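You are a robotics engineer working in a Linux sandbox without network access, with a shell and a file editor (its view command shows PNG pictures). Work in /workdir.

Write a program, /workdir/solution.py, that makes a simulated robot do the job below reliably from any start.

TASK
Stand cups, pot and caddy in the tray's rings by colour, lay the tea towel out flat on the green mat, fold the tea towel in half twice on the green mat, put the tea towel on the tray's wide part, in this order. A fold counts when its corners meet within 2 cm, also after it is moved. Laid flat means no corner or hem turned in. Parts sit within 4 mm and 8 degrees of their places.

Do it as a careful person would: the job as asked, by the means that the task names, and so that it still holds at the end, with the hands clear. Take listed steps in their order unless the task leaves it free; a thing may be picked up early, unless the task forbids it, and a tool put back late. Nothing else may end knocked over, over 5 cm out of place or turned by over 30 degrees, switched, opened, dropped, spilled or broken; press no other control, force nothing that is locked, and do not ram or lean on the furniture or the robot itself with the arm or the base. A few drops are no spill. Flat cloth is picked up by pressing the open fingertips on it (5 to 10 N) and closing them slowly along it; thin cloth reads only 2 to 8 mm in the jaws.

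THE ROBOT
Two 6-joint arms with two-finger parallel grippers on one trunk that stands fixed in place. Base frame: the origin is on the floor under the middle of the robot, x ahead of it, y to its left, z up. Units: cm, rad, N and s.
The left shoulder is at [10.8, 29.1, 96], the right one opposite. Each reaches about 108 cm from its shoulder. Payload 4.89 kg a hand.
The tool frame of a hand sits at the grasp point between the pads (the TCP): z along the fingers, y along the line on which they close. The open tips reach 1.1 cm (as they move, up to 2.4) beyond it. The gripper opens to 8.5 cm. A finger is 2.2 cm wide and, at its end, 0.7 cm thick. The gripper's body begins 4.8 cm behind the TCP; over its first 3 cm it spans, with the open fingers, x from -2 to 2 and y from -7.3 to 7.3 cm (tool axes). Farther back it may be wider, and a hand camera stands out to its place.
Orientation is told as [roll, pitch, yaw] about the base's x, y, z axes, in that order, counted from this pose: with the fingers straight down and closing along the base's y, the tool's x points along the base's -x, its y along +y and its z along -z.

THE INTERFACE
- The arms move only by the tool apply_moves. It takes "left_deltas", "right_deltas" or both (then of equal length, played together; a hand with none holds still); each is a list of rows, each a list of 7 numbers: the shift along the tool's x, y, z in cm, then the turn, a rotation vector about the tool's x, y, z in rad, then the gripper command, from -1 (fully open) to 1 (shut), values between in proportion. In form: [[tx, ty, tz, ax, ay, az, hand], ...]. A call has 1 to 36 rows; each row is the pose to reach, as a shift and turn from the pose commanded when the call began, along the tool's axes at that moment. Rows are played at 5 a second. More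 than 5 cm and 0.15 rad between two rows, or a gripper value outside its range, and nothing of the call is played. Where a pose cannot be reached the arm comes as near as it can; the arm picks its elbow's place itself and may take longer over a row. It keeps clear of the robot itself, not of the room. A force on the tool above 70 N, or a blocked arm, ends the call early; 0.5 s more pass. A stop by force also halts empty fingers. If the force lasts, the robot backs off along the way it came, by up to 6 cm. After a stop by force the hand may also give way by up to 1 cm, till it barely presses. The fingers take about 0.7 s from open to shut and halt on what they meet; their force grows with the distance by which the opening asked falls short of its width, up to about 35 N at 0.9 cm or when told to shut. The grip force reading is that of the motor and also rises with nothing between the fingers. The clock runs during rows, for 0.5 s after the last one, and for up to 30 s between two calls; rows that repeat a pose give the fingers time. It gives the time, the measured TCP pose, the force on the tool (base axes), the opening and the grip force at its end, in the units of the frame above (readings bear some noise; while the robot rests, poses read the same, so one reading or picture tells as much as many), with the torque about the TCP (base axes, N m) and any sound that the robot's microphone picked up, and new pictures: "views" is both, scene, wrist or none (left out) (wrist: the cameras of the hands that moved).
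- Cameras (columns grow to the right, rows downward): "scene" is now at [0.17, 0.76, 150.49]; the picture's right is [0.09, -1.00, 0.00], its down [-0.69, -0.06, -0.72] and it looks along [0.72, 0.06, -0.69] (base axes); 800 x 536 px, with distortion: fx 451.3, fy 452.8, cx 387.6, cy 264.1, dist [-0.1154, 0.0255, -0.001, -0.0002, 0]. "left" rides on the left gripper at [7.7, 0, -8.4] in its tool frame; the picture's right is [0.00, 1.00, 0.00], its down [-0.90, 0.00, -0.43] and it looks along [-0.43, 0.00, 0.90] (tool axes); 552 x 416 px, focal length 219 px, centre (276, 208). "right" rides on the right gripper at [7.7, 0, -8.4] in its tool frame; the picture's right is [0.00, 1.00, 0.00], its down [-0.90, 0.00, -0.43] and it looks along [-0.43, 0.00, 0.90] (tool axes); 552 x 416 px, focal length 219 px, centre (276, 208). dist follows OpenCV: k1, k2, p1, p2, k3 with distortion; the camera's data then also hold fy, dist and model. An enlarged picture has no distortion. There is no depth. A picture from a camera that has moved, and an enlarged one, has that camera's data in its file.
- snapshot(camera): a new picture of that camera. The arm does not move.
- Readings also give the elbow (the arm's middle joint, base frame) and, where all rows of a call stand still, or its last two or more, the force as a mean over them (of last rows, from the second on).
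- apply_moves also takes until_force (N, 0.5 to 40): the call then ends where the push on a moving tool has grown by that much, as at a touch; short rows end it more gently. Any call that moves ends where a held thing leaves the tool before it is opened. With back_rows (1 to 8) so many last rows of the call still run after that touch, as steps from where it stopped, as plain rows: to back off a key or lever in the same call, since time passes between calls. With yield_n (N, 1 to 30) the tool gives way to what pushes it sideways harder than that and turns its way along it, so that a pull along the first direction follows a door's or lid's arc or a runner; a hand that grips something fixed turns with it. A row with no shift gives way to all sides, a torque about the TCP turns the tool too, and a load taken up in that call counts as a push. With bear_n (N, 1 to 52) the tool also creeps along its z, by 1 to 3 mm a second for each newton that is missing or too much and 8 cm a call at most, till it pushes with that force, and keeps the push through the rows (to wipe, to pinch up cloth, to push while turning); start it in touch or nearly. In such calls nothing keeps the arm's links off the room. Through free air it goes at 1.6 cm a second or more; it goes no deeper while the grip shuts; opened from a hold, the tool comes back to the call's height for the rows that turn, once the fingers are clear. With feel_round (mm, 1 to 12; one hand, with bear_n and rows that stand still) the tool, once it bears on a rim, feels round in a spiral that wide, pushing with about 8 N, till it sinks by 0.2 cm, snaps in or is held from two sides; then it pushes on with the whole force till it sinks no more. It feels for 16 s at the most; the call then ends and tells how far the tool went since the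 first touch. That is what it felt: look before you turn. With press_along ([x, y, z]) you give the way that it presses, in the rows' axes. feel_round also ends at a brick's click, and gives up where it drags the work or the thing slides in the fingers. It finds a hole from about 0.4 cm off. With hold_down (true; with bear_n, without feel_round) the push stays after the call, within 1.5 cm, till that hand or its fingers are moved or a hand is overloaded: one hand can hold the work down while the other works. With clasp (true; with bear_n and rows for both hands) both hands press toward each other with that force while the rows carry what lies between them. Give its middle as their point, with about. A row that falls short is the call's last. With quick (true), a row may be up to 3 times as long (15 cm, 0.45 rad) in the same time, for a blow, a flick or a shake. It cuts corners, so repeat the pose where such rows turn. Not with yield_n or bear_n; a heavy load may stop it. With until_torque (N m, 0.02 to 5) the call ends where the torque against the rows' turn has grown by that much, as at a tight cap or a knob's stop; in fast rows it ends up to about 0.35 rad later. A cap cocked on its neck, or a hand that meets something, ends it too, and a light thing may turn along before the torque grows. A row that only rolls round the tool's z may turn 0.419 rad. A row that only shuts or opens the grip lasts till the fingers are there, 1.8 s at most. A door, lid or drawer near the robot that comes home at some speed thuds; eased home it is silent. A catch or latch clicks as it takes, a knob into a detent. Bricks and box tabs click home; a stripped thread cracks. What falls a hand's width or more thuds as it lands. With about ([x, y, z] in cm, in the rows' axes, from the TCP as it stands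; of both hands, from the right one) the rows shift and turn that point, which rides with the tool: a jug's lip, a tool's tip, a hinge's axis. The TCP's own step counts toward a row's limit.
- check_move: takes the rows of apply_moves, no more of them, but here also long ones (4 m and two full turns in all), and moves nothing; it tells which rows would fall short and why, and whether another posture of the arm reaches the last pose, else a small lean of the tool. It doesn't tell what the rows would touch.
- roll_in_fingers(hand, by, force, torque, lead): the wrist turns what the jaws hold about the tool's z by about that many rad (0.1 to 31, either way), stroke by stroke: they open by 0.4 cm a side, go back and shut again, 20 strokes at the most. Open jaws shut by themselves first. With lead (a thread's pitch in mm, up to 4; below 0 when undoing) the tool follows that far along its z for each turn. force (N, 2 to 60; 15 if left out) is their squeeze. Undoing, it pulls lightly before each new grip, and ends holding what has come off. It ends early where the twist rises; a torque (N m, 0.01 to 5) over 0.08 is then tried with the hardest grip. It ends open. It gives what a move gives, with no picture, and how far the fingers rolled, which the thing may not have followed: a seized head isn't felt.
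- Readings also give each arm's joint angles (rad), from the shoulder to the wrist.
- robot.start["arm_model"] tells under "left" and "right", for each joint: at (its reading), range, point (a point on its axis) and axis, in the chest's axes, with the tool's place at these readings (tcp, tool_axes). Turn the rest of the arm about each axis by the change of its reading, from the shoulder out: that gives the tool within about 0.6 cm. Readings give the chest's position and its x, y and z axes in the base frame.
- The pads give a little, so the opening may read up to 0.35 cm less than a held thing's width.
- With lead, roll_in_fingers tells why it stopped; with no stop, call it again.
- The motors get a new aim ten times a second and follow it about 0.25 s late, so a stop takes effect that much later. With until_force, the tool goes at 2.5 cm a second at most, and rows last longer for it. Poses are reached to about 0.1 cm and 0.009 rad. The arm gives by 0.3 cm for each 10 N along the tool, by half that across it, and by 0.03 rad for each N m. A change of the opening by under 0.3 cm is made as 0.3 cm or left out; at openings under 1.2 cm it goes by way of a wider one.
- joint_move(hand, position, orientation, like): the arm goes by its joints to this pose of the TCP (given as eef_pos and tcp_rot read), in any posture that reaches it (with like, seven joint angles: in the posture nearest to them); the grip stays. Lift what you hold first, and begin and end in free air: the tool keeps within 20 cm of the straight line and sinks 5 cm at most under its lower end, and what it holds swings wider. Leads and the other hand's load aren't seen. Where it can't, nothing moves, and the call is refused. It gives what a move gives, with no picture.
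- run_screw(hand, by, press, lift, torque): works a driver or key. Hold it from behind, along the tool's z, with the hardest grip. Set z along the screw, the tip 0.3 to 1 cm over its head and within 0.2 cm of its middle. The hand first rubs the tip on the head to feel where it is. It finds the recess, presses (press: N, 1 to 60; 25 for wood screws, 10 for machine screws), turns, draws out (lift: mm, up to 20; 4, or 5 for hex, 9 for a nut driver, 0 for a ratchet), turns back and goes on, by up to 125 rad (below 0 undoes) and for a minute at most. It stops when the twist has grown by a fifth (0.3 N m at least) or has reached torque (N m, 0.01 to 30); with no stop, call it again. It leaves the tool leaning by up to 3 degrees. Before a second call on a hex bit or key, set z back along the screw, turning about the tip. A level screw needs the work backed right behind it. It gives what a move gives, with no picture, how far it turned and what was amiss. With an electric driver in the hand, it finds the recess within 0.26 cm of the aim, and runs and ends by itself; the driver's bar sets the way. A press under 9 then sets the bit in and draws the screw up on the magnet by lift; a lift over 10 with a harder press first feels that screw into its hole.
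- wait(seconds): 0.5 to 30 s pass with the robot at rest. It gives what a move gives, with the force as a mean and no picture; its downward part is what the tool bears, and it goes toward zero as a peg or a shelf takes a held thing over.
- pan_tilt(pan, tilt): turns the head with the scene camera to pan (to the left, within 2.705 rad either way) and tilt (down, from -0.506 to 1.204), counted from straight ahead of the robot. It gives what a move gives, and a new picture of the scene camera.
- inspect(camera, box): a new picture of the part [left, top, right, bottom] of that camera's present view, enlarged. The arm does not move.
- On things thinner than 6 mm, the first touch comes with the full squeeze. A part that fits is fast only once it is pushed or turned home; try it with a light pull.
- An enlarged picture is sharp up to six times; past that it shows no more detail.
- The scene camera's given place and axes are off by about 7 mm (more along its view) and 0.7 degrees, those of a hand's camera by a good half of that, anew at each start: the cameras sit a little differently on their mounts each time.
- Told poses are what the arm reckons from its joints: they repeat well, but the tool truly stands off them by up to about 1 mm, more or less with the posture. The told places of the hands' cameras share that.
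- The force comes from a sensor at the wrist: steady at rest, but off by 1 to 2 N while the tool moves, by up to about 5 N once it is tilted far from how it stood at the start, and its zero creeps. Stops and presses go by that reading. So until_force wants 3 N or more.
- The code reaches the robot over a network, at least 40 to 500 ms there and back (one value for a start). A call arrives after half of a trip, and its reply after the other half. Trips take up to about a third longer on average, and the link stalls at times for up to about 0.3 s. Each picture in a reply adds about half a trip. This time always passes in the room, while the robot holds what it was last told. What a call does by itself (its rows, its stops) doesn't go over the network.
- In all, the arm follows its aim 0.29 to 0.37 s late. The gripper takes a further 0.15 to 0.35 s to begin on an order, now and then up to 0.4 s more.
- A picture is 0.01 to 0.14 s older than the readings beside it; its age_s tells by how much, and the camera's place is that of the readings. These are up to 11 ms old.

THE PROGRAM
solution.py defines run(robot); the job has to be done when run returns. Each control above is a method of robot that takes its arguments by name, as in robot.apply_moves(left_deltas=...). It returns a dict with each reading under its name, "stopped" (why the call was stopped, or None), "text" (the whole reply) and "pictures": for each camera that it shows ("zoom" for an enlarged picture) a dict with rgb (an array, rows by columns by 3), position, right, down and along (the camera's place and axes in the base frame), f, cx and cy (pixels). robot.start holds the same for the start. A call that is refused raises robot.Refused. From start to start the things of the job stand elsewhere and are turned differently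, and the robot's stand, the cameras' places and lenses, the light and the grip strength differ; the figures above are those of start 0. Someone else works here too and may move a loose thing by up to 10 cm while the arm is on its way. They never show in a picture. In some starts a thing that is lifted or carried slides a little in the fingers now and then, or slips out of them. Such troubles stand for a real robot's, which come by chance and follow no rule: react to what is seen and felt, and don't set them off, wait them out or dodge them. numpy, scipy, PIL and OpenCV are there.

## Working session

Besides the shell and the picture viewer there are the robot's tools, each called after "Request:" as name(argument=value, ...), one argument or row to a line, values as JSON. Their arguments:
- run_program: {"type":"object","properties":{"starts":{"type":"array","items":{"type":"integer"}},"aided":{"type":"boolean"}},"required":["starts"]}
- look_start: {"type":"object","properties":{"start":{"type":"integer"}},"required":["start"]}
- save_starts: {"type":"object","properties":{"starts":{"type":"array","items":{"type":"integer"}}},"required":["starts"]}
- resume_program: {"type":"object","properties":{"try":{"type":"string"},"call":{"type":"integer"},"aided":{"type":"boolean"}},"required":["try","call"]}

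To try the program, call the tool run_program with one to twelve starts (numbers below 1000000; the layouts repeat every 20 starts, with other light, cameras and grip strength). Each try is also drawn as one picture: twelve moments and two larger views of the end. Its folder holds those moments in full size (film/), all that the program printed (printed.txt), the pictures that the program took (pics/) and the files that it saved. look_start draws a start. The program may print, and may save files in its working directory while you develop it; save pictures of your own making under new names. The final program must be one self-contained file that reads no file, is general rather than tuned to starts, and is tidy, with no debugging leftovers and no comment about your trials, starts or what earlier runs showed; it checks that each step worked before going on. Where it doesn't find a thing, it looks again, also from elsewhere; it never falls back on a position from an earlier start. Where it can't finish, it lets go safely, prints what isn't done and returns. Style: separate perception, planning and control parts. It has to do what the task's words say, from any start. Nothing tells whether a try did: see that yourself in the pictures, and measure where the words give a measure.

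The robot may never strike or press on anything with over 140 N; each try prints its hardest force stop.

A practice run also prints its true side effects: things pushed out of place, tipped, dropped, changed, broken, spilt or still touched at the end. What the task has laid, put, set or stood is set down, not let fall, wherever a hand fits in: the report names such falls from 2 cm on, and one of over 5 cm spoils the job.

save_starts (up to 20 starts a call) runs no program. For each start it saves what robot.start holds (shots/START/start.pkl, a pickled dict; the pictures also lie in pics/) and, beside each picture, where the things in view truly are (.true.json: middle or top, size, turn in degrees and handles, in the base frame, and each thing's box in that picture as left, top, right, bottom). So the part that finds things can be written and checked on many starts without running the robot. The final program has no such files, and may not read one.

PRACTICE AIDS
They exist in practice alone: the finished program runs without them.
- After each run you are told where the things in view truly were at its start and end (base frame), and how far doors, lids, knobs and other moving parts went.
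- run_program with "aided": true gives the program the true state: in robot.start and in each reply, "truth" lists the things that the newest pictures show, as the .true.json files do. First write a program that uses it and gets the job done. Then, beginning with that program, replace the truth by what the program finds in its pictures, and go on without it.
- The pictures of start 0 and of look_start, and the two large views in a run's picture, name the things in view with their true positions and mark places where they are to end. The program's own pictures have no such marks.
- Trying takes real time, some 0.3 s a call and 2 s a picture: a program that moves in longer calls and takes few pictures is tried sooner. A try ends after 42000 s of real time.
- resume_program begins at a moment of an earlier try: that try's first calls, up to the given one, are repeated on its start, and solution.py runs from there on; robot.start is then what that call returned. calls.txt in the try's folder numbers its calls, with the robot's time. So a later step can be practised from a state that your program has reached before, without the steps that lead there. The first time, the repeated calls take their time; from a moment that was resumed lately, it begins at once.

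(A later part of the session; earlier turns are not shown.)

```bash
cd /workdir && cat src/00_head.py src/10_geometry.py src/20_camera.py src/22_mat.py
```

```text
"""Sets a tea tray: cups, pot and caddy go into their rings, then the tea towel is spread on
the green mat, folded in half twice and laid on the tray's wide part.

Parts: geometry, perception, planning, control, and the job's steps. Units are cm, rad and N,
in the robot's base frame.
"""
import functools
import itertools
import math
from dataclasses import dataclass, replace

import cv2
import numpy as np
from scipy import ndimage, optimize
from scipy.spatial.transform import Rotation



# ======================================================================================
# Geometry
# ======================================================================================

AHEAD, LEFTWARD, UP = np.array([1.0, 0.0]), np.array([0.0, 1.0]), np.array([0.0, 0.0, 1.0])
TOOL_DOWN = np.diag([-1.0, 1.0, -1.0])


def unit(vector):
    vector = np.asarray(vector, float)
    return vector / max(np.linalg.norm(vector), 1e-9)


def distance(a, b):
    return float(np.linalg.norm(np.asarray(a, float) - np.asarray(b, float)))


def heading(angle):
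    return np.array([math.cos(angle), math.sin(angle)])


def angle_of(vector):
    return math.atan2(vector[1], vector[0])


def left_of(vector):
    return np.array([-vector[1], vector[0]])


def rotated(vector, angle):
    return vector[0] * heading(angle) + vector[1] * left_of(heading(angle))


def wrap(angle):
    return (angle + math.pi) % (2 * math.pi) - math.pi


def turn_between(first, second):
    return wrap(angle_of(second) - angle_of(first))


def at_height(xy, z):
    """Points of the plane (any leading shape) as 3D points at height z."""
    xy = np.asarray(xy, float)[..., :2]
    return np.concatenate([xy, np.broadcast_to(z, xy.shape[:-1])[..., None]], axis=-1)


def turn(rotation_vector):
    return Rotation.from_rotvec(rotation_vector).as_matrix()


@dataclass
class Pose:
    """A hand's pose: fingers down, turned by yaw, then leaned the way `lean` points and by
    as many rad as it is long. The jaws close across the yaw's heading; the camera sits behind."""
    position: np.ndarray
    yaw: float = 0.0
    lean: np.ndarray = (0.0, 0.0)

    def __post_init__(self):
        self.position, self.lean = np.array(self.position, float), np.array(self.lean, float)
        self.axes = turn(at_height(-left_of(self.lean), 0.0)) @ turn(self.yaw * UP) @ TOOL_DOWN

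    @classmethod
    def placing(cls, tool_point, place, yaw, lean):
        """The pose that puts a point given in tool axes at a place."""
        return cls(place - cls(np.zeros(3), yaw, lean).axes @ tool_point, yaw, lean)

    @classmethod
    def from_axes(cls, position, axes, yaw_near):
        lean = unit(axes[:2, 2]) * math.acos(min(1.0, -axes[2, 2]))
        upright = turn(at_height(left_of(lean), 0.0)) @ axes
        return cls(position, yaw_near + wrap(angle_of(-upright[:, 0]) - yaw_near), lean)

    def place_of(self, tool_points):
        return self.position + np.asarray(tool_points, float) @ self.axes.T

    def shifted(self, shift):
        return Pose(self.position + shift, self.yaw, self.lean)

    def raised_to(self, z):
        return Pose(at_height(self.position, z), self.yaw, self.lean)

    def taken_along(self, frame):
        """Where the pose comes to be if the origin is moved and turned to a frame (x, y, angle)."""
        position = at_height(frame[:2] + rotated(self.position, frame[2]), self.position[2])
        return Pose(position, self.yaw + frame[2], rotated(self.lean, frame[2]))

    def toward(self, other, share):
        return Pose(self.position + share * (other.position - self.position),
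                    self.yaw + share * (other.yaw - self.yaw),
                    self.lean + share * (other.lean - self.lean))

    def turn_to(self, other):
        """An upper bound on the angle turned on the way to another pose."""
        return abs(other.yaw - self.yaw) + distance(other.lean, self.lean)

    def gap_to(self, other):
        return distance(self.position, other.position) + 5.0 * self.turn_to(other)


@dataclass
class Rectangle:
    centre: np.ndarray
    along: np.ndarray
    length: float
    width: float

    @classmethod
    def around(cls, points):
        """The smallest rectangle round the points; `along` follows its longer side."""
        centre, (first, second), degrees = cv2.minAreaRect(np.float32(points))
        along = heading(math.radians(degrees))
        if first < second:
            first, second, along = second, first, left_of(along)
        return cls(np.array(centre), along, first, second)

    def point(self, along, across):
        """The point at these shares (-1 to 1) of the half length and half width."""
        return (self.centre + along * self.length / 2 * self.along
                + across * self.width / 2 * left_of(self.along))

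    def corners(self, grown=0.0):
        return np.array([self.point(a, b) + grown * (a * self.along + b * left_of(self.along))
                         for a, b in ((-1, -1), (1, -1), (1, 1), (-1, 1))])

    def margin(self, points):
        """How far inside the outline each point lies; negative outside."""
        offset = np.asarray(points, float)[..., :2] - self.centre
        return np.minimum(self.length / 2 - np.abs(offset @ self.along),
                          self.width / 2 - np.abs(offset @ left_of(self.along)))


@dataclass
class Quadrangle:
    """Four corners: near right, far right, far left, near left."""
    corners: np.ndarray

    @classmethod
    def fitting(cls, points):
        """The quadrangle whose sides pass closest to the points of an outline."""
        rough = Rectangle.around(points).corners()
        rough = np.roll(rough, -np.argmin(rough.sum(axis=1)), axis=0)
        fit = optimize.least_squares(lambda values: cls(values.reshape(4, 2)).margin(points),
                                     rough.ravel(), loss="soft_l1", f_scale=0.2)
        return cls(fit.x.reshape(4, 2))

    @property
    def sides(self):
        return list(zip(self.corners, np.roll(self.corners, -1, axis=0)))

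    @property
    def depths(self):
        """The lengths of the right and of the left side."""
        return np.array([distance(*side) for side in self.sides[0::2]])

    @property
    def breadths(self):
        """The lengths of the far and of the near side."""
        return np.array([distance(*side) for side in self.sides[1::2]])

    @property
    def diagonals(self):
        """Both diagonals, the shorter one first, each as its left end and its right end."""
        return sorted((self.corners[[2, 0]], self.corners[[3, 1]]), key=lambda ends: distance(*ends))

    @property
    def heading(self):
        """The direction from the near side's middle to the far side's."""
        return angle_of(self.point(1, 0) - self.point(-1, 0))

    @property
    def bearing(self):
        """The direction from the right side's middle to the left side's."""
        return angle_of(self.point(0, 1) - self.point(0, -1))

    @property
    def skew(self):
        return distance(*self.diagonals[1]) - distance(*self.diagonals[0])

    def point(self, ahead, aside):
        """The point at these shares (-1 to 1) of the way from the middle to the far and left side."""
        return np.array([(1 + a * ahead) * (1 + b * aside) / 4
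                         for a, b in ((-1, -1), (1, -1), (1, 1), (-1, 1))]) @ self.corners

    def margin(self, points):
        """How far inside the outline each point lies; negative outside."""
        return np.min([(points - a) @ left_of(unit(b - a)) for a, b in self.sides], axis=0)

    def misfit(self, points):
        """How far at most an outline strays from the sides, away from the corners."""
        away = np.linalg.norm(points[:, None] - self.corners, axis=2).min(axis=1) > 6.0
        return np.abs(self.margin(points[away])).max(initial=0.0)


# ======================================================================================
# Perception: cameras
# ======================================================================================

FULLY_OPEN = 8.5


class View:
    """One picture with its camera's pose and lens; for a hand camera, the jaws' opening too."""

    def __init__(self, picture, mount=np.zeros(6), white=np.ones(3), opening=None):
        told_axes = np.array([picture["right"], picture["down"], picture["along"]], float).T
        self.axes = told_axes @ turn(mount[3:])
        self.position = np.array(picture["position"], float) + told_axes @ mount[:3]
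        self.focal = np.array([picture["f"], picture.get("fy", picture["f"])], float)
        self.centre = np.array([picture["cx"], picture["cy"]], float) - 0.5
        self.distortion = np.array(picture.get("dist", np.zeros(5)), float)
        self.raw, self.white, self.opening = picture["rgb"], white, opening

    def rgb(self):
        """The picture without the camera's colour cast."""
        return np.float32(self.raw / self.white)

    def project(self, points):
        """Pixels of the points, and whether each is in the picture and clear of the hand."""
        local = (np.asarray(points, float) - self.position) @ self.axes
        flat = local[..., :2] / np.maximum(local[..., 2:], 1e-3)
        x, y = flat[..., 0], flat[..., 1]
        seen = (local[..., 2] > 0) & (x * x + y * y < 2.5)
        if self.opening is not None:
            seen &= ~self.behind_hand(x, y)
        if self.distortion.any():
            k1, k2, p1, p2, k3 = self.distortion
            r2 = np.minimum(x * x + y * y, 2.5)
            radial = 1 + r2 * (k1 + r2 * (k2 + r2 * k3))
            flat = np.stack([x * radial + 2 * p1 * x * y + p2 * (r2 + 2 * x * x),
                             y * radial + p1 * (r2 + 2 * y * y) + 2 * p2 * x * y], axis=-1)
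        pixels = flat * self.focal + self.centre
        seen &= ((pixels >= 0) & (pixels <= np.array(self.raw.shape[1::-1]) - 1)).all(axis=-1)
        return pixels, seen

    def behind_hand(self, x, y):
        """Whether the hand that carries this camera hides these directions of view."""
        gap = 0.087 * self.opening / 2 - 0.05
        outer = gap + 0.2 + 1.2 * np.maximum(y - 0.12, 0) + 2.0 * np.maximum(y - 0.3, 0)
        return (y > 0.68) | ((y > 0.12) & (np.abs(x) > gap) & (np.abs(x) < outer))

    def sample(self, image, points):
        """Values of an image of this view at the points, and which of them are seen."""
        pixels, seen = self.project(points)
        listed = np.float32(pixels).reshape(-1, 2)
        padded = np.resize(listed, (-(-len(listed) // 1024), 1024, 2))
        values = cv2.remap(image, padded, None, cv2.INTER_LINEAR)
        values = values.reshape(-1, *image.shape[2:])[:len(listed)]
        return values.reshape(seen.shape + image.shape[2:]), seen


class TopView:
    """A rectangular piece of a level plane as if seen from straight above."""

    def __init__(self, view, low, high, z, cell):
        self.low, self.cell = np.asarray(low, float), cell
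        shape = np.ceil((np.asarray(high) - self.low) / cell).astype(int)
        self.grid = self.place(np.moveaxis(np.indices(shape), 0, -1))
        self.rgb, self.seen = view.sample(view.rgb, at_height(self.grid, z))

    def place(self, index):
        return self.low + np.asarray(index) * self.cell

    def lookup(self, image, points):
        """Values of an image on this grid at the nearest cells; zero beyond its border."""
        index = np.rint((np.asarray(points)[..., :2] - self.low) / self.cell).astype(int)
        inside = ((index >= 0) & (index < image.shape[:2])).all(axis=-1)
        index = index * inside[..., None]
        return image[index[..., 0], index[..., 1]] * inside


def chroma(rgb):
    """Log ratios green to red and blue to green: colour apart from brightness."""
    logs = np.log(np.maximum(rgb, 0) + 6.0)
    return logs[..., 1] - logs[..., 0], logs[..., 2] - logs[..., 1]


def is_green(rgb):
    over_red, blue_over = chroma(rgb)
    return (over_red > 0.1) & (blue_over < 0.02)


def is_blue(rgb):
    over_red, blue_over = chroma(rgb)
    return (blue_over > 0.2) & (over_red > 0.1)


def is_red(rgb):
    over_red, blue_over = chroma(rgb)
    return (over_red < -0.55) & (blue_over > -0.45)


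def is_white(rgb):
    over_red, blue_over = chroma(rgb)
    return (np.abs(over_red + 0.03) < 0.13) & (np.abs(blue_over + 0.02) < 0.15)


def is_wood(rgb):
    over_red, blue_over = chroma(rgb)
    return (np.abs(over_red + 0.2) < 0.17) & (np.abs(blue_over + 0.42) < 0.28)


def is_brownish(rgb):
    return chroma(rgb)[1] < -0.1


def white_of(colours):
    """A camera's colour cast, from colours of which the brighter ones are truly white."""
    colours = np.float32(colours).reshape(-1, 3)
    unclipped = colours[colours.max(axis=1) < 245]
    colours = unclipped if len(unclipped) > 20 else colours
    bright = colours[colours.min(axis=1) >= np.percentile(colours.min(axis=1), 85)]
    return np.median(bright / np.maximum(bright.mean(axis=1, keepdims=True), 1), axis=0)


def disc(radius):
    size = 2 * int(round(radius)) + 1
    return cv2.getStructuringElement(cv2.MORPH_ELLIPSE, (size, size))


def opened(mask, radius):
    return cv2.morphologyEx(np.uint8(mask), cv2.MORPH_OPEN, disc(radius)) > 0


def closed(mask, radius):
    return cv2.morphologyEx(np.uint8(mask), cv2.MORPH_CLOSE, disc(radius)) > 0


def heaviest_patch(mask, weight=None):
    """The connected part of a mask with the most cells, or with the most weight."""
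    labels, count = ndimage.label(mask)
    if count == 0:
        return mask
    sums = np.bincount(labels.ravel(), (mask if weight is None else weight & mask).ravel())
    return (labels == np.argmax(sums)) & mask


# ======================================================================================
# Perception: the mat, which also serves to calibrate the hand cameras
# ======================================================================================

WORKSPACE = (np.array([30.0, -75.0]), np.array([125.0, 75.0]))
MAT_SIZE = np.array([54.0, 52.0])


def guess_table_height(first, second):
    """The height at which two views agree best about where the green mat lies."""
    def agreement(z):
        tops = [TopView(view, *WORKSPACE, z, 1.0) for view in (first, second)]
        both = tops[0].seen & tops[1].seen
        a, b = (is_green(top.rgb) & both for top in tops)
        return (a & b).sum() / ((a | b).sum() + 100)

    heights = np.arange(55.0, 92.0, 0.5)
    scores = [agreement(z) for z in heights]
    return float(heights[np.argmax(scores)]) if max(scores) > 0.5 else None


def find_mat(view, z):
    """The mat's outline, or None. `along` is the side that runs to the robot's left."""
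    top = TopView(view, *WORKSPACE, z, 0.4)
    patch = heaviest_patch(opened(closed(is_green(top.rgb) & top.seen, 1), 10))
    if patch.sum() * top.cell ** 2 < 1200:
        return None
    rough = Rectangle.around(top.grid[opened(patch, 25) if opened(patch, 25).any() else patch])
    along = max((rough.along, left_of(rough.along)), key=lambda axis: abs(axis[1]))
    axes = np.array([along, left_of(along)]) * np.sign(along[1])
    local = top.grid[patch] @ axes.T
    ends = []
    for axis in (0, 1):
        lanes = np.rint(local[:, 1 - axis]).astype(int)
        labels, names = lanes - lanes.min() + 1, np.unique(lanes - lanes.min() + 1)
        ends.append([np.median(extreme(local[:, axis], labels, names))
                     for extreme in (ndimage.minimum, ndimage.maximum)])
    ends = np.array(ends)
    return Rectangle(ends.mean(axis=1) @ axes, axes[0], *(ends[:, 1] - ends[:, 0] + top.cell))


def mat_border(mat, step=0.7):
    """Points along the mat's four sides, with their outward normals and side numbers."""
    points, normals, sides = [], [], []
    corners = mat.corners()
    for side, (start, end) in enumerate(zip(corners, np.roll(corners, -1, axis=0))):
        shares = np.arange(2.0, distance(start, end) - 2.0, step) / distance(start, end)
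        points += list(start + shares[:, None] * (end - start))
        normals += [-left_of(unit(end - start))] * len(shares)
        sides += [side] * len(shares)
    return np.array(points), np.array(normals), np.array(sides)


def table_white(views, mat, z):
    """A camera's colour cast, from the white table top round the mat."""
    points, normals, _ = mat_border(mat)
    beside = at_height([points + offset * normals for offset in (1.5, 2.2, 3.0, 4.0)], z)
    samples = [view.sample(view.raw, beside) for view in views]
    colours = np.float32(np.concatenate([values[seen] for values, seen in samples]))
    bright = colours.min(axis=1) > 0.6 * np.percentile(np.append(colours.min(axis=1), 115), 90)
    colours = colours[bright & (colours.max(axis=1) < 245)]
    if len(colours) < 30:
        return white_of(views[0].raw)
    return np.median(colours / colours.mean(axis=1, keepdims=True), axis=0)


def table_edge_x(views, mat, z):
    """Where the bright table top ends before the mat, or None; from views from above the table."""
    offsets, ends = np.arange(0.8, 10.0, 0.05), []
    lanes = np.array([mat.point(along, 1) for along in np.linspace(-0.9, 0.9, 30)])
    lines = lanes[:, None] - offsets[:, None] * AHEAD
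    for view in views:
        colours, seen = view.sample(view.rgb, at_height(lines, z))
        darker = (colours[..., 2] < 0.8 * colours[:, :1, 2]) | ~seen
        for line, end, shown in zip(lines, np.argmax(darker, axis=1), seen):
            if end > 0 and shown[end] and view.position[0] > line[end, 0]:
                ends.append(line[end, 0])
    return float(np.median(ends)) if len(ends) > 10 else None


def mat_edge_pixels(view, mat, z, reach):
    """Pixels where a view shows the step from mat to table, with their side numbers."""
    points, normals, sides = mat_border(mat)
    offsets = np.arange(-reach - 0.6, reach + 0.6, 0.05)
    lines = points[:, None] + offsets[:, None] * normals[:, None]
    colours, seen = view.sample(view.rgb, at_height(lines, z))
    rise = ndimage.gaussian_filter1d(colours[..., 0], 2.0, axis=1, order=1)
    peak = np.argmax(rise[:, 12:-12], axis=1) + 12
    rows = np.arange(len(points))
    inner, outer = colours[rows, peak - 12], colours[rows, peak + 12]
    good = (seen.all(axis=1) & is_green(inner) & ~is_green(outer)
            & (outer[:, 0] > 1.4 * inner[:, 0]))
    near_peak = np.abs(np.arange(len(offsets)) - peak[:, None]) <= 8
    weights = np.maximum(rise - 0.3 * rise[rows, peak, None], 0) * near_peak + 1e-9
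    found = points + normals * (weights @ offsets / weights.sum(axis=1))[:, None]
    return view.project(at_height(found[good], z))[0], sides[good]


def calibrate_mount(pictures, white, opening, mat, z):
    """How a camera truly sits, from its pictures of the mat's edges.

    Returns its shift and turn, the mat's outline (refined if there are several pictures), and
    the typical misfit in pixels. How far blur shifts the edges is fitted along with them.
    """
    doubt = 2.0 if len(pictures) > 1 else 1e-3
    spread = np.array([0.5] * 3 + [0.008] * 3 + [0.2, doubt, doubt, 0.02 * doubt])

    def outline_after(change):
        return Rectangle(mat.centre + change[7:9], heading(angle_of(mat.along) + change[9]),
                         *MAT_SIZE)

    def misfits(change, edges):
        corners, parts = at_height(outline_after(change).corners(), z), []
        for picture, (pixels, sides) in zip(pictures, edges):
            view = View(picture, change[:6])
            lines = np.cross(corners - view.position, np.roll(corners, -1, 0) - view.position)
            lines = lines @ view.axes
            lines /= np.linalg.norm(lines[:, :2], axis=1, keepdims=True)
            parts.append((at_height(pixels - view.centre, view.focal[0]) * lines[sides]).sum(axis=1))
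        return np.concatenate(parts) - change[6]

    change = np.zeros(len(spread))
    for reach, scale in ((4.0, 2.0), (1.5, 0.7), (0.5, 0.3)):
        edges = [mat_edge_pixels(View(picture, change[:6], white, opening), outline_after(change),
                                 z, reach) for picture in pictures]
        change = optimize.least_squares(lambda c: np.r_[misfits(c, edges), 0.3 * c / spread],
                                        change, loss="soft_l1", f_scale=scale, x_scale=spread).x
    rest = np.abs(misfits(change, edges))
    return change[:6], outline_after(change), np.median(rest) if len(rest) > 80 else math.inf
```

```bash
cd /workdir && cat src/24_outlines.py src/26_things.py
```

```text
# ======================================================================================
# Perception: matching the outlines of known shapes to a picture's edges
# ======================================================================================

class Edges:
    """The colour edges of a view, blurred to about `grain` cm at the distance of `near`."""

    def __init__(self, view, near, grain):
        self.view = view
        self.pixels_per_cm = view.focal[0] / distance(view.position, near)
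        blur = max(0.8, grain * self.pixels_per_cm)
        smooth = cv2.GaussianBlur(np.log(view.rgb + 25.0), (0, 0), max(0.8, blur / 2))
        dx, dy = (cv2.Sobel(smooth, cv2.CV_32F, *order) for order in ((1, 0), (0, 1)))
        tensor = np.dstack([(dx * dx + dy * dy).sum(axis=2), (dx * dx - dy * dy).sum(axis=2),
                            2 * (dx * dy).sum(axis=2)])
        self.tensor = cv2.GaussianBlur(tensor, (0, 0), blur / 2)
        noise = 1.5 * np.median(self.tensor[..., 0]) + 1e-4
        self.direction = np.float32(self.tensor[..., 1:] / (self.tensor[..., :1] + noise))

    def normals(self, points, tangents):
        step = self.view.project(points + 0.05 * tangents)[0] - self.view.project(points)[0]
        step /= np.maximum(np.linalg.norm(step, axis=-1, keepdims=True), 1e-9)
        return np.stack([-step[..., 1], step[..., 0]], axis=-1)

    @staticmethod
    def doubled(normals):
        x, y = normals[..., 0], normals[..., 1]
        return np.stack([x * x - y * y, 2 * x * y], axis=-1)

    def agreement(self, points, tangents, shifts):
        """For each shift of an outline: summed edge agreement, and how many points are seen."""
        wanted = self.doubled(self.normals(points, tangents))
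        found, seen = self.view.sample(self.direction, points + shifts[:, None])
        return ((found * wanted).sum(axis=-1) * seen).sum(axis=-1), seen.sum(axis=-1)

    def nearest(self, points, tangents, reach):
        """The strongest edge within reach across each outline point: pixel, normal, weight."""
        pixels, seen = self.view.project(points)
        normals = self.normals(points, tangents)
        offsets = np.linspace(-1, 1, 25) * max(reach * self.pixels_per_cm, 1.5)
        lines = np.float32(pixels[:, None] + offsets[:, None] * normals[:, None])
        wanted = self.doubled(normals)[:, None]
        across = (cv2.remap(self.tensor, lines, None, cv2.INTER_CUBIC)[..., 1:] * wanted).sum(-1)
        aligned = (cv2.remap(self.direction, lines, None, cv2.INTER_LINEAR) * wanted).sum(-1)
        peaks = (across >= np.roll(across, 1, axis=1)) & (across >= np.roll(across, -1, axis=1))
        peaks[:, [0, -1]] = False
        merit = peaks * np.maximum(across, 0) ** 0.25 * (1.2 - (offsets / offsets[-1]) ** 2)
        rows, best = np.arange(len(points)), np.argmax(merit, axis=1)
        weights = np.maximum(aligned[rows, best], 0) * peaks[rows, best] * seen
        return lines[rows, best], normals, weights


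def best_agreement(edge_maps, outline_in, shifts):
    """Mean agreement (-1 to 1) of an outline over several views, for each shift."""
    total, count = np.zeros(len(shifts)), np.zeros(len(shifts))
    for edges in edge_maps:
        points, tangents = outline_in(edges.view)
        if len(points):
            agreement, seen = edges.agreement(points, tangents, shifts)
            total += agreement / len(points)
            count += seen / len(points)
    return total / np.maximum(count, 0.6 * len(edge_maps))


def fit_outline(edge_maps, outline_in, moved, pose, reaches):
    """Refines a pose. outline_in(view, pose) gives the outline's points and tangents there,
    and moved(points, pose, change) the same points after a small change of the pose."""
    pose = np.array(pose, float)
    for reach in reaches:
        matches = []
        for edges in edge_maps:
            points, tangents = outline_in(edges.view, pose)
            if len(points):
                matches.append((edges, points, *edges.nearest(points, tangents, reach)))

        def misfits(change):
            parts = [weights / edges.pixels_per_cm * (normals * (
                edges.view.project(moved(points, pose, change))[0] - pixels)).sum(axis=1)
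                for edges, points, pixels, normals, weights in matches]
            return np.concatenate(parts + [0.02 * change])

        pose = pose + optimize.least_squares(misfits, np.zeros(len(pose)), loss="cauchy",
                                             f_scale=reach / 4).x
    return pose


def circle(centre, radius, count):
    """Points and tangents of a level circle."""
    angles = np.arange(count) * 2 * math.pi / count
    outward = at_height(np.stack([np.cos(angles), np.sin(angles)], axis=1), 0.0)
    return centre + radius * outward, np.cross(UP, outward)


def silhouette(view, foot, profile, count):
    """Points and tangents along the outer outline of a convex, upright, round body."""
    cloud = np.concatenate([circle(foot + z * UP, radius, 48)[0] for z, radius in profile])
    local = (cloud - view.position) @ view.axes
    if local[:, 2].min() < 1:
        return np.zeros((0, 3)), np.zeros((0, 3))
    flat = np.float32(1000 * local[:, :2] / local[:, 2:])
    order = cv2.convexHull(flat, returnPoints=False)[:, 0]
    order = np.append(order, order[0])
    travelled = np.r_[0, np.cumsum(np.linalg.norm(np.diff(flat[order], axis=0), axis=1))]
    stations = (np.arange(count) + 0.5) * travelled[-1] / count
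    piece = np.searchsorted(travelled, stations) - 1
    share = (stations - travelled[piece]) / np.diff(travelled)[piece]
    steps = np.diff(cloud[order], axis=0)[piece]
    return (cloud[order[piece]] + share[:, None] * steps,
            steps / np.linalg.norm(steps, axis=1, keepdims=True))


def joined(outlines):
    return tuple(np.concatenate(part) for part in zip(*outlines))


def square_of_shifts(reach, step):
    line = np.arange(-reach, reach + step / 2, step)
    return at_height(np.array(list(itertools.product(line, line))), 0.0)


# ======================================================================================
# Perception: cups, pot, caddy and tray
# ======================================================================================

@dataclass(frozen=True)
class Kind:
    """A round thing: its body's profile and the level circles seen on it, as (height, radius)."""
    name: str
    count: int
    has_colour: object
    profile: tuple
    circles: tuple
    height: float

    @property
    def radius(self):
        return max(radius for _, radius in self.profile)

    def outline(self, view, foot):
        return joined([silhouette(view, foot, self.profile, 40)]
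                      + [circle(foot + z * UP, radius, round(8 * radius) + 4)
                         for z, radius in self.circles])


CUP = Kind("cup", 2, is_green, ((0, 2.05), (0.6, 2.22), (2, 2.65), (3.5, 2.76), (5.13, 2.8)),
           ((5.13, 2.8), (5.13, 2.48)), 5.2)
POT = Kind("pot", 1, is_white, ((0, 2.33), (0.8, 2.55), (1.7, 2.68), (2.6, 2.72), (4.24, 2.62)),
           ((4.24, 2.62), (5.45, 0.61)), 5.7)
CADDY = Kind("caddy", 1, is_red, ((0, 2.33), (4.9, 2.45), (5.68, 2.45)), ((5.68, 2.45),), 5.7)
KINDS = (CUP, POT, CADDY)


@dataclass(eq=False)
class Thing:
    kind: Kind
    foot: np.ndarray
    score: float = 0.0


@dataclass
class Tray:
    """The tray; `yaw` points from its rings to its wide part."""
    centre: np.ndarray
    yaw: float
    table_z: float

    HALF, WALL, HEIGHT, FLOOR = 14.2, 0.6, 1.95, 0.6
    RING_ROW, RING_PITCH, RING_HEIGHT, RING_RADII = 10.16, 6.8, 1.32, (2.51, 2.96)
    DIVIDER = (6.17, 6.67)

    @property
    def floor_z(self):
        return self.table_z + self.FLOOR

    @property
    def footprint(self):
        return Rectangle(self.centre, heading(self.yaw), 2 * self.HALF, 2 * self.HALF)

    @property
    def wide_part(self):
        inner, divider = self.HALF - self.WALL, self.DIVIDER[0]
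        return Rectangle(self.centre + (inner - divider) / 2 * heading(self.yaw),
                         left_of(heading(self.yaw)), 2 * inner, inner + divider)

    def seat(self, ring):
        """The middle of a ring's floor."""
        ahead = heading(self.yaw)
        return at_height(self.centre - self.RING_ROW * ahead
                         + (ring - 1.5) * self.RING_PITCH * left_of(ahead), self.floor_z)

    def ground_at(self, xy):
        return self.floor_z if self.footprint.margin(xy) > 0 else self.table_z

    def outline(self, fine=True):
        """The top edges of rings and walls, or only their middle lines."""
        def edges_of(pair):
            return pair if fine else [np.mean(pair)]

        ahead = at_height(heading(self.yaw), 0.0)
        aside = np.cross(UP, ahead)
        top = at_height(self.centre, self.table_z + self.HEIGHT)
        parts = [circle(self.seat(ring) + (self.RING_HEIGHT - self.FLOOR) * UP, radius, 24)
                 for ring in range(4) for radius in edges_of(self.RING_RADII)]
        walls = [(sign * offset * out, run) for out, run in ((ahead, aside), (aside, ahead))
                 for sign in (-1, 1) for offset in edges_of((self.HALF - self.WALL, self.HALF))]
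        walls += [(-offset * ahead, aside) for offset in edges_of(self.DIVIDER)]
        stations = np.linspace(-12, 12, 14)[:, None]
        parts += [(top + middle + stations * run, np.tile(run, (14, 1))) for middle, run in walls]
        return joined(parts)


def hidden_by(view, points, things):
    """Which points lie behind any of the things, as a camera sees them."""
    hidden = np.zeros(len(points), bool)
    for thing in things:
        for z in np.arange(0.0, thing.kind.height + 0.6, 1.0) + thing.foot[2]:
            share = (z - points[:, 2]) / (view.position[2] - points[:, 2])
            crossing = points[:, :2] + share[:, None] * (view.position[:2] - points[:, :2])
            near = np.linalg.norm(crossing - thing.foot[:2], axis=1) < thing.kind.radius + 0.3
            hidden |= near & (share > 0)
    return hidden


def refine_tray(views, tray, things=(), reach=0.8):
    """The tray's exact pose near a guess, and how well it fits (0 to 1)."""
    def posed(pose):
        return Tray(pose[:2], pose[2] / 10, tray.table_z)

    def outline_in(view, pose):
        points, tangents = posed(pose).outline()
        shown = ~hidden_by(view, points, things) & view.project(points)[1]
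        return points[shown], tangents[shown]

    def moved(points, pose, change):
        pivot = at_height(pose[:2], 0.0)
        return (points - pivot) @ turn(change[2] / 10 * UP).T + pivot + at_height(change, 0.0)

    def best_near(edge_maps, pose, span, step):
        shifts, options = square_of_shifts(span, step), []
        for twist in np.arange(-span, span + step / 2, step):
            scores = best_agreement(edge_maps, lambda view: outline_in(view, pose + twist * UP),
                                    shifts)
            options.append((scores.max(), pose + shifts[np.argmax(scores)] + twist * UP))
        return max(options, key=lambda option: option[0])

    edge_maps = [Edges(view, at_height(tray.centre, tray.table_z), 0.05) for view in views]
    pose = best_near(edge_maps, np.r_[tray.centre, 10 * tray.yaw], reach, 0.1)[1]
    pose = fit_outline(edge_maps, outline_in, moved, pose, (0.18, 0.12))
    return posed(pose), best_near(edge_maps, pose, 0.0, 1.0)[0]


def find_tray(views, low, high, z):
    """The tray within a region, or None."""
    tops = [TopView(view, low, high, z + 1.2, 0.5) for view in views]
    wood = np.mean([np.float32(is_wood(top.rgb) & top.seen) for top in tops], axis=0)
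    inside, around = disc(27), disc(42) - np.pad(disc(36), 6)
    density = (cv2.filter2D(wood, -1, inside / inside.sum(), borderType=cv2.BORDER_CONSTANT)
               - cv2.filter2D(wood, -1, around / around.sum(), borderType=cv2.BORDER_CONSTANT) / 2)
    centre = tops[0].place(np.unravel_index(np.argmax(density), density.shape))
    edge_maps = [Edges(view, at_height(centre, z), 0.4) for view in views]
    shifts, options = square_of_shifts(6.0, 0.5), []
    for yaw in np.radians(np.arange(0, 360, 3)):
        outline = Tray(centre, yaw, z).outline(fine=False)
        scores = best_agreement(edge_maps, lambda view: outline, shifts)
        options.append((scores.max(), Tray(centre + shifts[np.argmax(scores), :2], yaw, z)))
    tray, fit = refine_tray(views, max(options, key=lambda option: option[0])[1])
    return tray if fit > 0.35 else None


def ring_kinds(views, tray):
    """The kind of thing whose colour each ring's floor has; None if they don't make the set."""
    votes = np.zeros((4, len(KINDS)))
    for view, ring in itertools.product(views, range(4)):
        colours, seen = view.sample(view.rgb, tray.seat(ring) + square_of_shifts(1.0, 0.5))
        votes[ring] += [(kind.has_colour(colours) & seen).sum() for kind in KINDS]
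    kinds = [KINDS[index] for index in np.argmax(votes, axis=1)]
    return kinds if all(kinds.count(kind) == kind.count for kind in KINDS) else None


def colour_share(views, kind, feet):
    """How much of the flank has the kind's colour, if such a thing stood at each foot."""
    matching, shown = np.zeros(len(feet)), np.zeros(len(feet))
    for view in views:
        facing = at_height(view.position - feet, 0.0)
        facing /= np.linalg.norm(facing, axis=1, keepdims=True)
        aside = np.cross(UP, facing)
        spots = np.array([feet + 1.6 * facing + step * aside + z * UP
                          for step in (-1.2, 0.0, 1.2) for z in (2.0, 3.3)])
        colours, seen = view.sample(view.rgb, spots)
        matching += (kind.has_colour(colours) & seen).sum(axis=0)
        shown += seen.sum(axis=0)
    return matching / np.maximum(shown, 6)


def refine_thing(views, thing, reach, plane=np.eye(3)[:2]):
    """A thing's exact place near a guess, with how well it fits (0 to 1).

    It is looked for along the two directions of plane: over the table, unless told otherwise.
    """
    kind, shifts = thing.kind, square_of_shifts(reach, 0.1)[:, :2] @ plane
    edge_maps = [Edges(view, thing.foot, 0.06) for view in views]
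    scores = best_agreement(edge_maps, lambda view: kind.outline(view, thing.foot), shifts)
    foot = fit_outline(edge_maps, kind.outline,
                       lambda points, _, change: points + plane @ change @ plane,
                       thing.foot + shifts[np.argmax(scores)], (0.2, 0.12))
    score = best_agreement(edge_maps, lambda view: kind.outline(view, foot), np.zeros((1, 3)))
    return Thing(kind, foot, float(score[0]))


def search_kind(views, kind, low, high, tray):
    """Places in a region where a thing of this kind seems to stand, the likeliest first."""
    block = 4.8
    edge_maps = [Edges(view, at_height((low + high) / 2, tray.table_z), 0.22) for view in views]
    shifts, candidates = square_of_shifts(block / 2, 0.3), []
    for xy in itertools.product(*(np.arange(a + block / 2, b, block) for a, b in zip(low, high))):
        middle = at_height(xy, tray.ground_at(xy))
        likely = shifts[colour_share(views, kind, middle + shifts) > 0.45]
        if len(likely):
            scores = best_agreement(edge_maps, lambda view: kind.outline(view, middle), likely)
            candidates.append(Thing(kind, middle + likely[np.argmax(scores)], scores.max()))
    found = []
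    for rough in apart(candidates)[:kind.count + 3]:
        foot = at_height(rough.foot, tray.ground_at(rough.foot))
        found.append(refine_thing(views, Thing(kind, foot), 0.5))
    return [thing for thing in apart(found) if thing.score > 0.44]


def apart(things):
    """The things by falling score, without those that overlap a better one."""
    kept = []
    for thing in sorted(things, key=lambda thing: -thing.score):
        if all(distance(thing.foot[:2], other.foot[:2]) > 4.5 for other in kept):
            kept.append(thing)
    return kept


def find_things(views, low, high, tray):
    """The cups, pot and caddy that stand in a region; some may be missing."""
    found = apart(thing for kind in KINDS for thing in search_kind(views, kind, low, high, tray))
    return [thing for kind in KINDS
            for thing in [other for other in found if other.kind is kind][:kind.count]]
```

```bash
cd /workdir && cat src/30_towel.py src/40_reach.py src/42_grasps.py
```

```text
# ======================================================================================
# Perception: the towel
# ======================================================================================

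TOWEL_LENGTH, TOWEL_WIDTH = 43.3, 29.4
TOWEL_AREA = TOWEL_LENGTH * TOWEL_WIDTH
STRIPE_PITCH, STRIPE_WIDTH = 4.92, 1.03


def thin_blue(rgb, seen, cell):
    """Which cells of a top view are blue and too narrow for anything but a stripe."""
    blue = is_blue(rgb) & seen
    return blue & ~opened(blue, 2.0 / cell)


def stripe_spots(view, low, high, z, spacing=2.0):
    """Places at height z in a region where the towel's blue stripes are seen."""
    top = TopView(view, low, high, z, 0.25)
    stripes = thin_blue(top.rgb, top.seen, top.cell)
    spots = top.grid[stripes & heaviest_patch(closed(stripes, 12), stripes)]
    return spacing * np.unique(np.rint(spots / spacing), axis=0)


def stripes_end(spots, outward):
    """Where the stripes of a heap end on one side, and the way that they run there."""
    near_end = spots[spots @ outward > (spots @ outward).max() - 5.0]
    gaps = (near_end[:, None] - near_end).reshape(-1, 2)
    gaps = gaps[np.linalg.norm(gaps, axis=1) < 3.0]
    way = np.linalg.eigh(gaps.T @ gaps + 0.1 * len(gaps) * np.outer(outward, outward))[1][:, 1]
    way = way * np.sign(way @ outward)
    last = near_end[near_end @ way > (near_end @ way).max() - 3.0] @ left_of(way)
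    return (near_end @ way).max() * way + (last.min() + last.max()) / 2 * left_of(way), way


@dataclass(eq=False)
class Tip:
    """A point of the towel's outline that juts out, with the directions of its two edges.

    likeness (0 to 1) tells how much it looks like one of the towel's own corners; then
    `along` follows the long hem.
    """
    place: np.ndarray
    along: np.ndarray
    across: np.ndarray
    likeness: float


@dataclass
class Corner:
    """Where a corner of the spread towel belongs, and how far inward of that the cloth begins."""
    place: np.ndarray
    inward: np.ndarray
    lack: float

    @property
    def is_turned_in(self):
        return self.lack > 0.85


class TowelView:
    """The towel's outline and stripes, as one view shows them on a plain, level ground."""

    CELL = 0.15

    def __init__(self, view, ground, z, has_ground_colour):
        corners = ground.corners(2.0)
        self.top = top = TopView(view, corners.min(axis=0), corners.max(axis=0), z + 0.15, self.CELL)
        rgb = cv2.GaussianBlur(top.rgb, (0, 0), 0.8)
        within = (ground.margin(top.grid) > 0.35) & top.seen
        self.stripes = thin_blue(rgb, within, self.CELL)
        self.bare = has_ground_colour(rgb) & within
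        if self.bare.any():
            tints = np.stack(chroma(rgb), axis=-1)
            usual = np.median(tints[self.bare], axis=0)
            self.bare &= tints @ usual > usual @ usual / 2
        cloth = heaviest_patch(opened(within & ~self.bare, 2), self.stripes)
        self.outline = self.trace_outline(cloth) if (cloth & self.stripes).any() else np.zeros((0, 2))
        cloth = np.zeros(cloth.shape, np.uint8)
        if len(self.outline):
            self.outline = self.sharpened(self.outline, view, z + 0.15)
            cv2.fillPoly(cloth, [np.int32(np.rint((self.outline - top.low) / self.CELL))[:, ::-1]], 1)
        self.area = cloth.sum() * self.CELL ** 2
        self.is_open = self.area > 0.75 * TOWEL_AREA
        self.depth = (ndimage.distance_transform_edt(cloth)
                      - ndimage.distance_transform_edt(1 - cloth)) * self.CELL

    def trace_outline(self, cloth, step=0.2):
        """Evenly spaced points round the cloth, counterclockwise."""
        contours = cv2.findContours(np.uint8(cloth), cv2.RETR_EXTERNAL, cv2.CHAIN_APPROX_NONE)[0]
        points = self.top.place(max(contours, key=len)[::-1, 0, ::-1])
        points = ndimage.gaussian_filter1d(points, 1.0, axis=0, mode="wrap")
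        if cv2.contourArea(np.float32(points), oriented=True) < 0:
            points = points[::-1]
        travelled = np.r_[0, np.cumsum(np.linalg.norm(np.diff(points, axis=0), axis=1))]
        stations = np.arange(0, travelled[-1], step)
        return np.stack([np.interp(stations, travelled, axis) for axis in points.T], axis=1)

    @staticmethod
    def sharpened(outline, view, z):
        """The outline, moved sideways to where the picture changes most steeply."""
        tangents = ndimage.gaussian_filter1d(outline, 2.0, axis=0, order=1, mode="wrap")
        normals = tangents[:, ::-1] * (1, -1) / (np.linalg.norm(tangents, axis=1)[:, None] + 1e-9)
        offsets = np.arange(-0.9, 0.61, 0.05)
        colours = view.sample(view.rgb, at_height(
            outline[:, None] + offsets[:, None] * normals[:, None], z))[0]
        steepness = np.linalg.norm(ndimage.gaussian_filter1d(colours, 1.5, axis=1, order=1), axis=2)
        shifts = offsets[np.argmax(steepness * (np.abs(offsets + 0.1) < 0.45), axis=1)]
        return outline + ndimage.median_filter(shifts, 7, mode="wrap")[:, None] * normals

    def quadrangle(self):
        return Quadrangle.fitting(self.outline)

    def corners(self):
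        """The quadrangle's corners, each with how much of it is missing from the outline."""
        corners = []
        for place, following in self.quadrangle.sides:
            ways = np.array([rotated(unit(following - place), angle)
                             for angle in np.linspace(0.35, 1.22, 30)])
            lacks = ((self.outline - place) @ ways.T).min(axis=0)
            corners.append(Corner(place, ways[np.argmax(lacks)], lacks.max()))
        return corners

    def is_spread(self, leeway):
        """Whether the towel shows its full size, with at most small corners turned in."""
        if self.area < 0.95 * TOWEL_AREA:
            return False
        outline = self.quadrangle
        lack = max(TOWEL_WIDTH - outline.depths.min(), TOWEL_LENGTH - outline.breadths.min(),
                   outline.misfit(self.outline))
        return lack < leeway and max(corner.lack for corner in self.corners) < 3.6

    def is_folded_to(self, length, width, leeway):
        """Whether the outline is that of layers which lie on each other and have this size."""
        if self.area < 0.85 * length * width:
            return False
        outline = self.quadrangle
        shorter, longer = sorted((outline.depths, outline.breadths), key=sum)
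        return max(*(longer - length), *(shorter - width), outline.misfit(self.outline)) < leeway

    def stripe_normals(self):
        """The direction across each stripe as a complex number of twice its angle; else zero."""
        dx, dy = np.gradient(ndimage.gaussian_filter(np.float32(self.stripes), 2.0))
        doubled = ndimage.gaussian_filter((dx + 1j * dy) ** 2, 4.0)
        return self.stripes * doubled / (np.abs(doubled) + 1e-9)

    def striped_share(self, start, end):
        """The share of a line beside which stripes run along it, as they do by an open long hem."""
        across = left_of(unit(end - start))
        normals = self.top.lookup(self.stripe_normals, np.linspace(start, end, 24)[2:-2, None]
                                  + np.arange(-5.5, 5.6, 0.3)[:, None] * across)
        return ((normals / complex(*across) ** 2).real > 0.8).any(axis=1).mean()

    def tips(self):
        """The outline's jutting points."""
        ahead, behind = (np.roll(self.outline, shift, axis=0) - self.outline for shift in (-10, 10))
        angles = (np.arctan2(*behind.T[::-1]) - np.arctan2(*ahead.T[::-1])) % (2 * math.pi)
        sharpest = (angles == ndimage.minimum_filter1d(angles, 15, mode="wrap")) & (angles < 2.35)
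        return [self.tip_at(index) for index in np.flatnonzero(sharpest)]

    def tip_at(self, index):
        """The tip at a point of the outline, read as the kind of corner that it resembles most."""
        sides = [self.outline.take(index + way * np.arange(3, 19), axis=0, mode="wrap")
                 for way in (1, -1)]
        lines = [(side.mean(axis=0), unit(side[8:].mean(axis=0) - side[:8].mean(axis=0)))
                 for side in sides]
        (a, first), (b, second) = lines
        crossing = a + first * np.linalg.lstsq(np.c_[first, -second], b - a, rcond=None)[0][0]
        place = crossing if distance(crossing, self.outline[index]) < 0.8 else self.outline[index]
        bend = max(np.abs((side - middle) @ left_of(way)).max()
                   for side, (middle, way) in zip(sides, lines))
        squareness = math.exp(-(first @ second / 0.45) ** 2 - (bend / 0.5) ** 2)
        squareness *= self.top.lookup(self.bare, place - 0.7 * unit(first + second))
        return max((Tip(place, along, across, squareness * self.match(place, along, across, blue_hem))
                    for along, across in ((first, second), (second, first))
                    for blue_hem in (True, False)), key=lambda tip: tip.likeness)

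    def match(self, corner, along, across, blue_hem):
        """How well (0 to 1) the stripes next to a point are those at a corner of the towel."""
        def blue_at(depths):
            runs = np.linspace(0.6, 3.6, 11)[:, None, None]
            return self.top.lookup(self.stripes, corner + runs * along + depths[:, None] * across)

        white_width = TOWEL_WIDTH % STRIPE_PITCH - STRIPE_WIDTH
        stripe = (0.0 if blue_hem else white_width) + STRIPE_WIDTH * np.array([0.15, 0.5, 0.85])
        gap = (STRIPE_WIDTH if blue_hem else 0.0) + np.linspace(0.5, white_width - 0.7, 6)
        return float(blue_at(stripe).any(axis=1).mean() * (1 - blue_at(gap).mean()) ** 4)


# ======================================================================================
# Planning: what the arms reach, and the hand's shape
# ======================================================================================

HANDS = ("left", "right")
CAMERA_PLACE = np.array([7.7, 0.0, -8.4])
CAMERA_AXES = np.array([[0.0, 1.0, 0.0], [-0.903, 0.0, -0.43], [-0.43, 0.0, 0.903]])
CAMERA_AIM = np.array([-0.243, 0.0, 0.97])
FINGER_HALF_WIDTH, FINGER_THICKNESS = 1.1, 0.75
NEAREST_TIP_X = 46.0  # any nearer, and a hand that points ahead has its wrist at the trunk


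class Trouble(Exception):
    """A step cannot go on as it was planned."""


class Arm:
    """Which poses one arm can take, from the robot's description of its joints."""

    def __init__(self, start, hand):
        model = start["arm_model"][hand]
        points, axes = np.array(model["point"], float), np.array(model["axis"], float)
        tcp, fingers = np.array(model["tcp"], float), np.array(model["tool_axes"][2], float)
        links = np.diff(points[[1, 3, 4]], axis=0)
        self.base = points[0] + start["chest position"]
        self.span = np.linalg.norm(np.cross(links, axes[1]), axis=1).sum()
        self.wrist_length = abs((points[6] - points[5]) @ axes[5])
        self.hand_length = (tcp - points[5]) @ fingers
        self.side_offset = (tcp - self.hand_length * fingers - points[0]) @ axes[1]
        self.roll_limit = model["range"][6][1] - 0.15
        self.turns_yaw = np.array([axes[0, 2], 0, 0, 0, 0, 0, axes[6, 2]])

    def rough_yaw(self, joint_angles):
        """The hand's yaw with its whole turns, which the orientation alone doesn't tell."""
        return float(self.turns_yaw @ joint_angles)

    def outward(self, place):
        return unit(place[:2] - self.base[:2])

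    def reaches(self, pose, spare=1.2):
        fingers = pose.axes[:, 2]
        wrist = pose.position - self.hand_length * fingers - self.base
        azimuth = angle_of(wrist) - math.asin(self.side_offset / max(math.hypot(*wrist[:2]), 20))
        hinge = at_height(left_of(heading(azimuth)), 0.0)
        forearm_end = wrist - self.wrist_length * unit(np.cross(fingers, hinge))
        stretch = np.linalg.norm(np.cross(forearm_end, hinge))
        return stretch < self.span - spare and abs(pose.yaw - azimuth) < self.roll_limit

    def placing(self, tool_point, place, yaw, lean=(0.0, 0.0)):
        """The pose that puts a tool point at a place, leaned outward as far as that takes."""
        for extra in np.arange(0.0, 1.2, 0.04):
            pose = Pose.placing(tool_point, place, yaw, lean + extra * self.outward(place))
            if self.reaches(pose):
                return pose
        raise Trouble(f"{np.round(place)} is out of reach")

    def eased(self, pose):
        """The pose itself or, if it is a little too far, leaned outward about the fingertips."""
        if self.reaches(pose, 0.7):
            return pose
        return self.placing(SHUT_TIP, pose.place_of(SHUT_TIP), pose.yaw, pose.lean)

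    def viewpoint(self, target, standoff, yaw=0.0, tilt=0.0):
        """A pose from which the hand's camera has the target in view, clear of the fingers."""
        return self.placing(CAMERA_PLACE + standoff * CAMERA_AIM, target, yaw, tilt * heading(yaw))


def tip_reach(opening):
    """How far the fingertips stand out beyond the TCP."""
    return math.sqrt(5.7 ** 2 - (opening / 2 - 0.5) ** 2) - 3.3


SHUT_TIP = tip_reach(0.0) * UP


def hand_shape(opening):
    """The hand as balls in tool axes: their centres and radii."""
    tip, inner = tip_reach(opening), opening / 2
    balls = [(x, side * (inner + y), tip - back, 0.0) for side in (-1, 1)
             for x in (-FINGER_HALF_WIDTH, 0.0, FINGER_HALF_WIDTH)
             for y in (0.0, FINGER_THICKNESS) for back in (0.0, 1.2, 2.4, 3.6)]
    balls += [(x, side * (inner + y), tip - back, 0.7) for side in (-1, 1) for x in (-0.7, 0.7)
              for y, back in ((1.0, 4.4), (1.8, 5.4), (2.4, 6.8))]
    balls += [(0.0, y, -6.8, 2.0) for y in np.linspace(-inner - 1, inner + 1, 5)]
    balls += [(0.0, 0.0, z, 4.2) for z in (-11.0, -15.0, -19.0)] + [(0.0, 0.0, -24.0, 6.0)]
    balls += [(CAMERA_PLACE[0], y, CAMERA_PLACE[2] - 1.0, 2.8) for y in (-1.0, 1.0)]
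    balls = np.array(balls)
    return balls[:, :3], balls[:, 3]


def path_rows(paths, pace):
    """Poses for each row along the hands' paths, evenly spaced and gentle at both ends."""
    rows = {hand: [] for hand in paths}
    legs = len(next(iter(paths.values()))) - 1
    for leg in range(legs):
        ends = {hand: path[leg:leg + 2] for hand, path in paths.items()}
        count = math.ceil(max(max(distance(a.position, b.position) / pace, a.turn_to(b) / 0.14)
                              for a, b in ends.values()) + 1e-6)
        marks = list(np.arange(1.0, count + 1))
        if count > 1:
            marks = [0.4] * (leg == 0) + marks[:-1] + [count - 0.4] * (leg == legs - 1) + marks[-1:]
        for hand, (a, b) in ends.items():
            rows[hand] += [a.toward(b, mark / count) for mark in marks]
    return rows


# ======================================================================================
# Planning: how to hold a round thing on its way to a ring
# ======================================================================================

PAD_POINT = np.array([0.0, 0.0, 0.9])
CARRY_HEIGHT = 7.2
PICK_GAP, RELEASE_GAP, SQUEEZE = 1.6, 0.6, 0.7


@dataclass
class Grasp:
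    """Jaws round an upright thing, leaned about their closing line so that it stays upright."""
    yaw: float
    lean: float
    lift: float = 0.0

    @property
    def foot_in_hand(self):
        """Where the thing's foot is meant to be, in tool axes."""
        sine, cosine = math.sin(self.lean), math.cos(self.lean)
        height = 1.95 + self.lift + cosine + FINGER_HALF_WIDTH * abs(sine)
        return PAD_POINT + height * np.array([sine, 0.0, cosine])

    def holding(self, tool_point, place):
        return Pose.placing(tool_point, place, self.yaw, self.lean * heading(self.yaw))

    def pose(self, foot):
        return self.holding(self.foot_in_hand, foot)


class Obstacles:
    """What stands on the table: the tray, upright things and the heaped towel."""

    def __init__(self, tray, things, towel_spots):
        self.tray = tray
        self.posts = np.array([[*thing.foot[:2], thing.kind.radius, thing.foot[2] + thing.kind.height]
                               for thing in things]).reshape(-1, 4)
        self.soft_posts = np.array([[*spot, 1.5, tray.table_z + 5.0]
                                    for spot in towel_spots]).reshape(-1, 4)

    @staticmethod
    def room(aside, above):
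        return np.hypot(np.maximum(aside, 0), np.maximum(above, 0)) + np.minimum(
            np.maximum(aside, above), 0)

    def room_to_posts(self, posts, centres, radii):
        aside = np.linalg.norm(centres[:, None, :2] - posts[:, :2], axis=2) - posts[:, 2]
        room = self.room(aside, centres[:, 2:] - posts[:, 3]) - radii[:, None]
        return room.min(initial=math.inf)

    def leave_room_for(self, pinch):
        """Whether a hand that pinches cloth is clear of the things and of the tray's walls."""
        centres, radii = hand_shape(pinch.opening)
        room = max(-self.tray.footprint.margin(pinch.spot), self.tray.wide_part.margin(pinch.spot))
        return (room > pinch.opening / 2 + 1.3
                and self.room_to_posts(self.posts, pinch.pose.place_of(centres), radii) > 0.5)

    def crowding(self, pose, shape):
        """A cost for how near the hand comes to anything; infinite where it would touch."""
        centres, radii = pose.place_of(shape[0]), shape[1]
        heights = centres[:, 2] - self.tray.table_z
        to_tray = self.room(-self.tray.footprint.margin(centres), heights - Tray.HEIGHT)
        to_things = self.room_to_posts(self.posts, centres, radii)
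        to_flats = (np.minimum(to_tray, heights) - radii).min()
        if min(to_things, to_flats) < 0.25:
            return math.inf
        return (0.5 / min(to_things, 1.8) + 0.1 / min(to_flats, 0.6)
                + 0.15 * max(0.0, -self.room_to_posts(self.soft_posts, centres, radii)))


def plan_carry(arm, thing, goal, obstacles):
    """The cheapest way to bring a thing to a goal: cost, grasp at its place, grasp at the goal."""
    def options(foot, gap, lean, lift):
        shape = hand_shape(2 * thing.kind.radius + gap)
        rise = (obstacles.tray.table_z + CARRY_HEIGHT - foot[2]) * UP
        for yaw in np.arange(-3.2, 3.2, 0.16):
            grasp = Grasp(yaw, lean, lift)
            pose = grasp.pose(foot)
            if arm.reaches(pose.shifted(rise), 1.5) and arm.reaches(pose, 1.5):
                cost = obstacles.crowding(pose, shape) + 0.04 * abs(yaw)
                if cost < math.inf:
                    yield cost, grasp

    best = (math.inf, None, None)
    for lean, lift in sorted(itertools.product(np.arange(-0.9, 0.91, 0.1), (0.0, 0.6)),
                             key=lambda pair: abs(pair[0])):
        extra = 1.2 * lean ** 2 + 0.5 * lift
        if extra < best[0]:
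            ends = itertools.product(options(thing.foot, PICK_GAP, lean, lift),
                                     options(goal, RELEASE_GAP, lean, lift))
            plans = [(extra + a + b + 0.06 * abs(pick.yaw - place.yaw), pick, place)
                     for (a, pick), (b, place) in ends]
            best = min(plans + [best], key=lambda plan: plan[0])
    return best


def ring_order(arm, tray):
    """The rings along their row from the far end on, so that the hand needn't reach over any."""
    far_first = distance(tray.seat(0), arm.base) > distance(tray.seat(3), arm.base)
    return (0, 1, 2, 3) if far_first else (3, 2, 1, 0)
```

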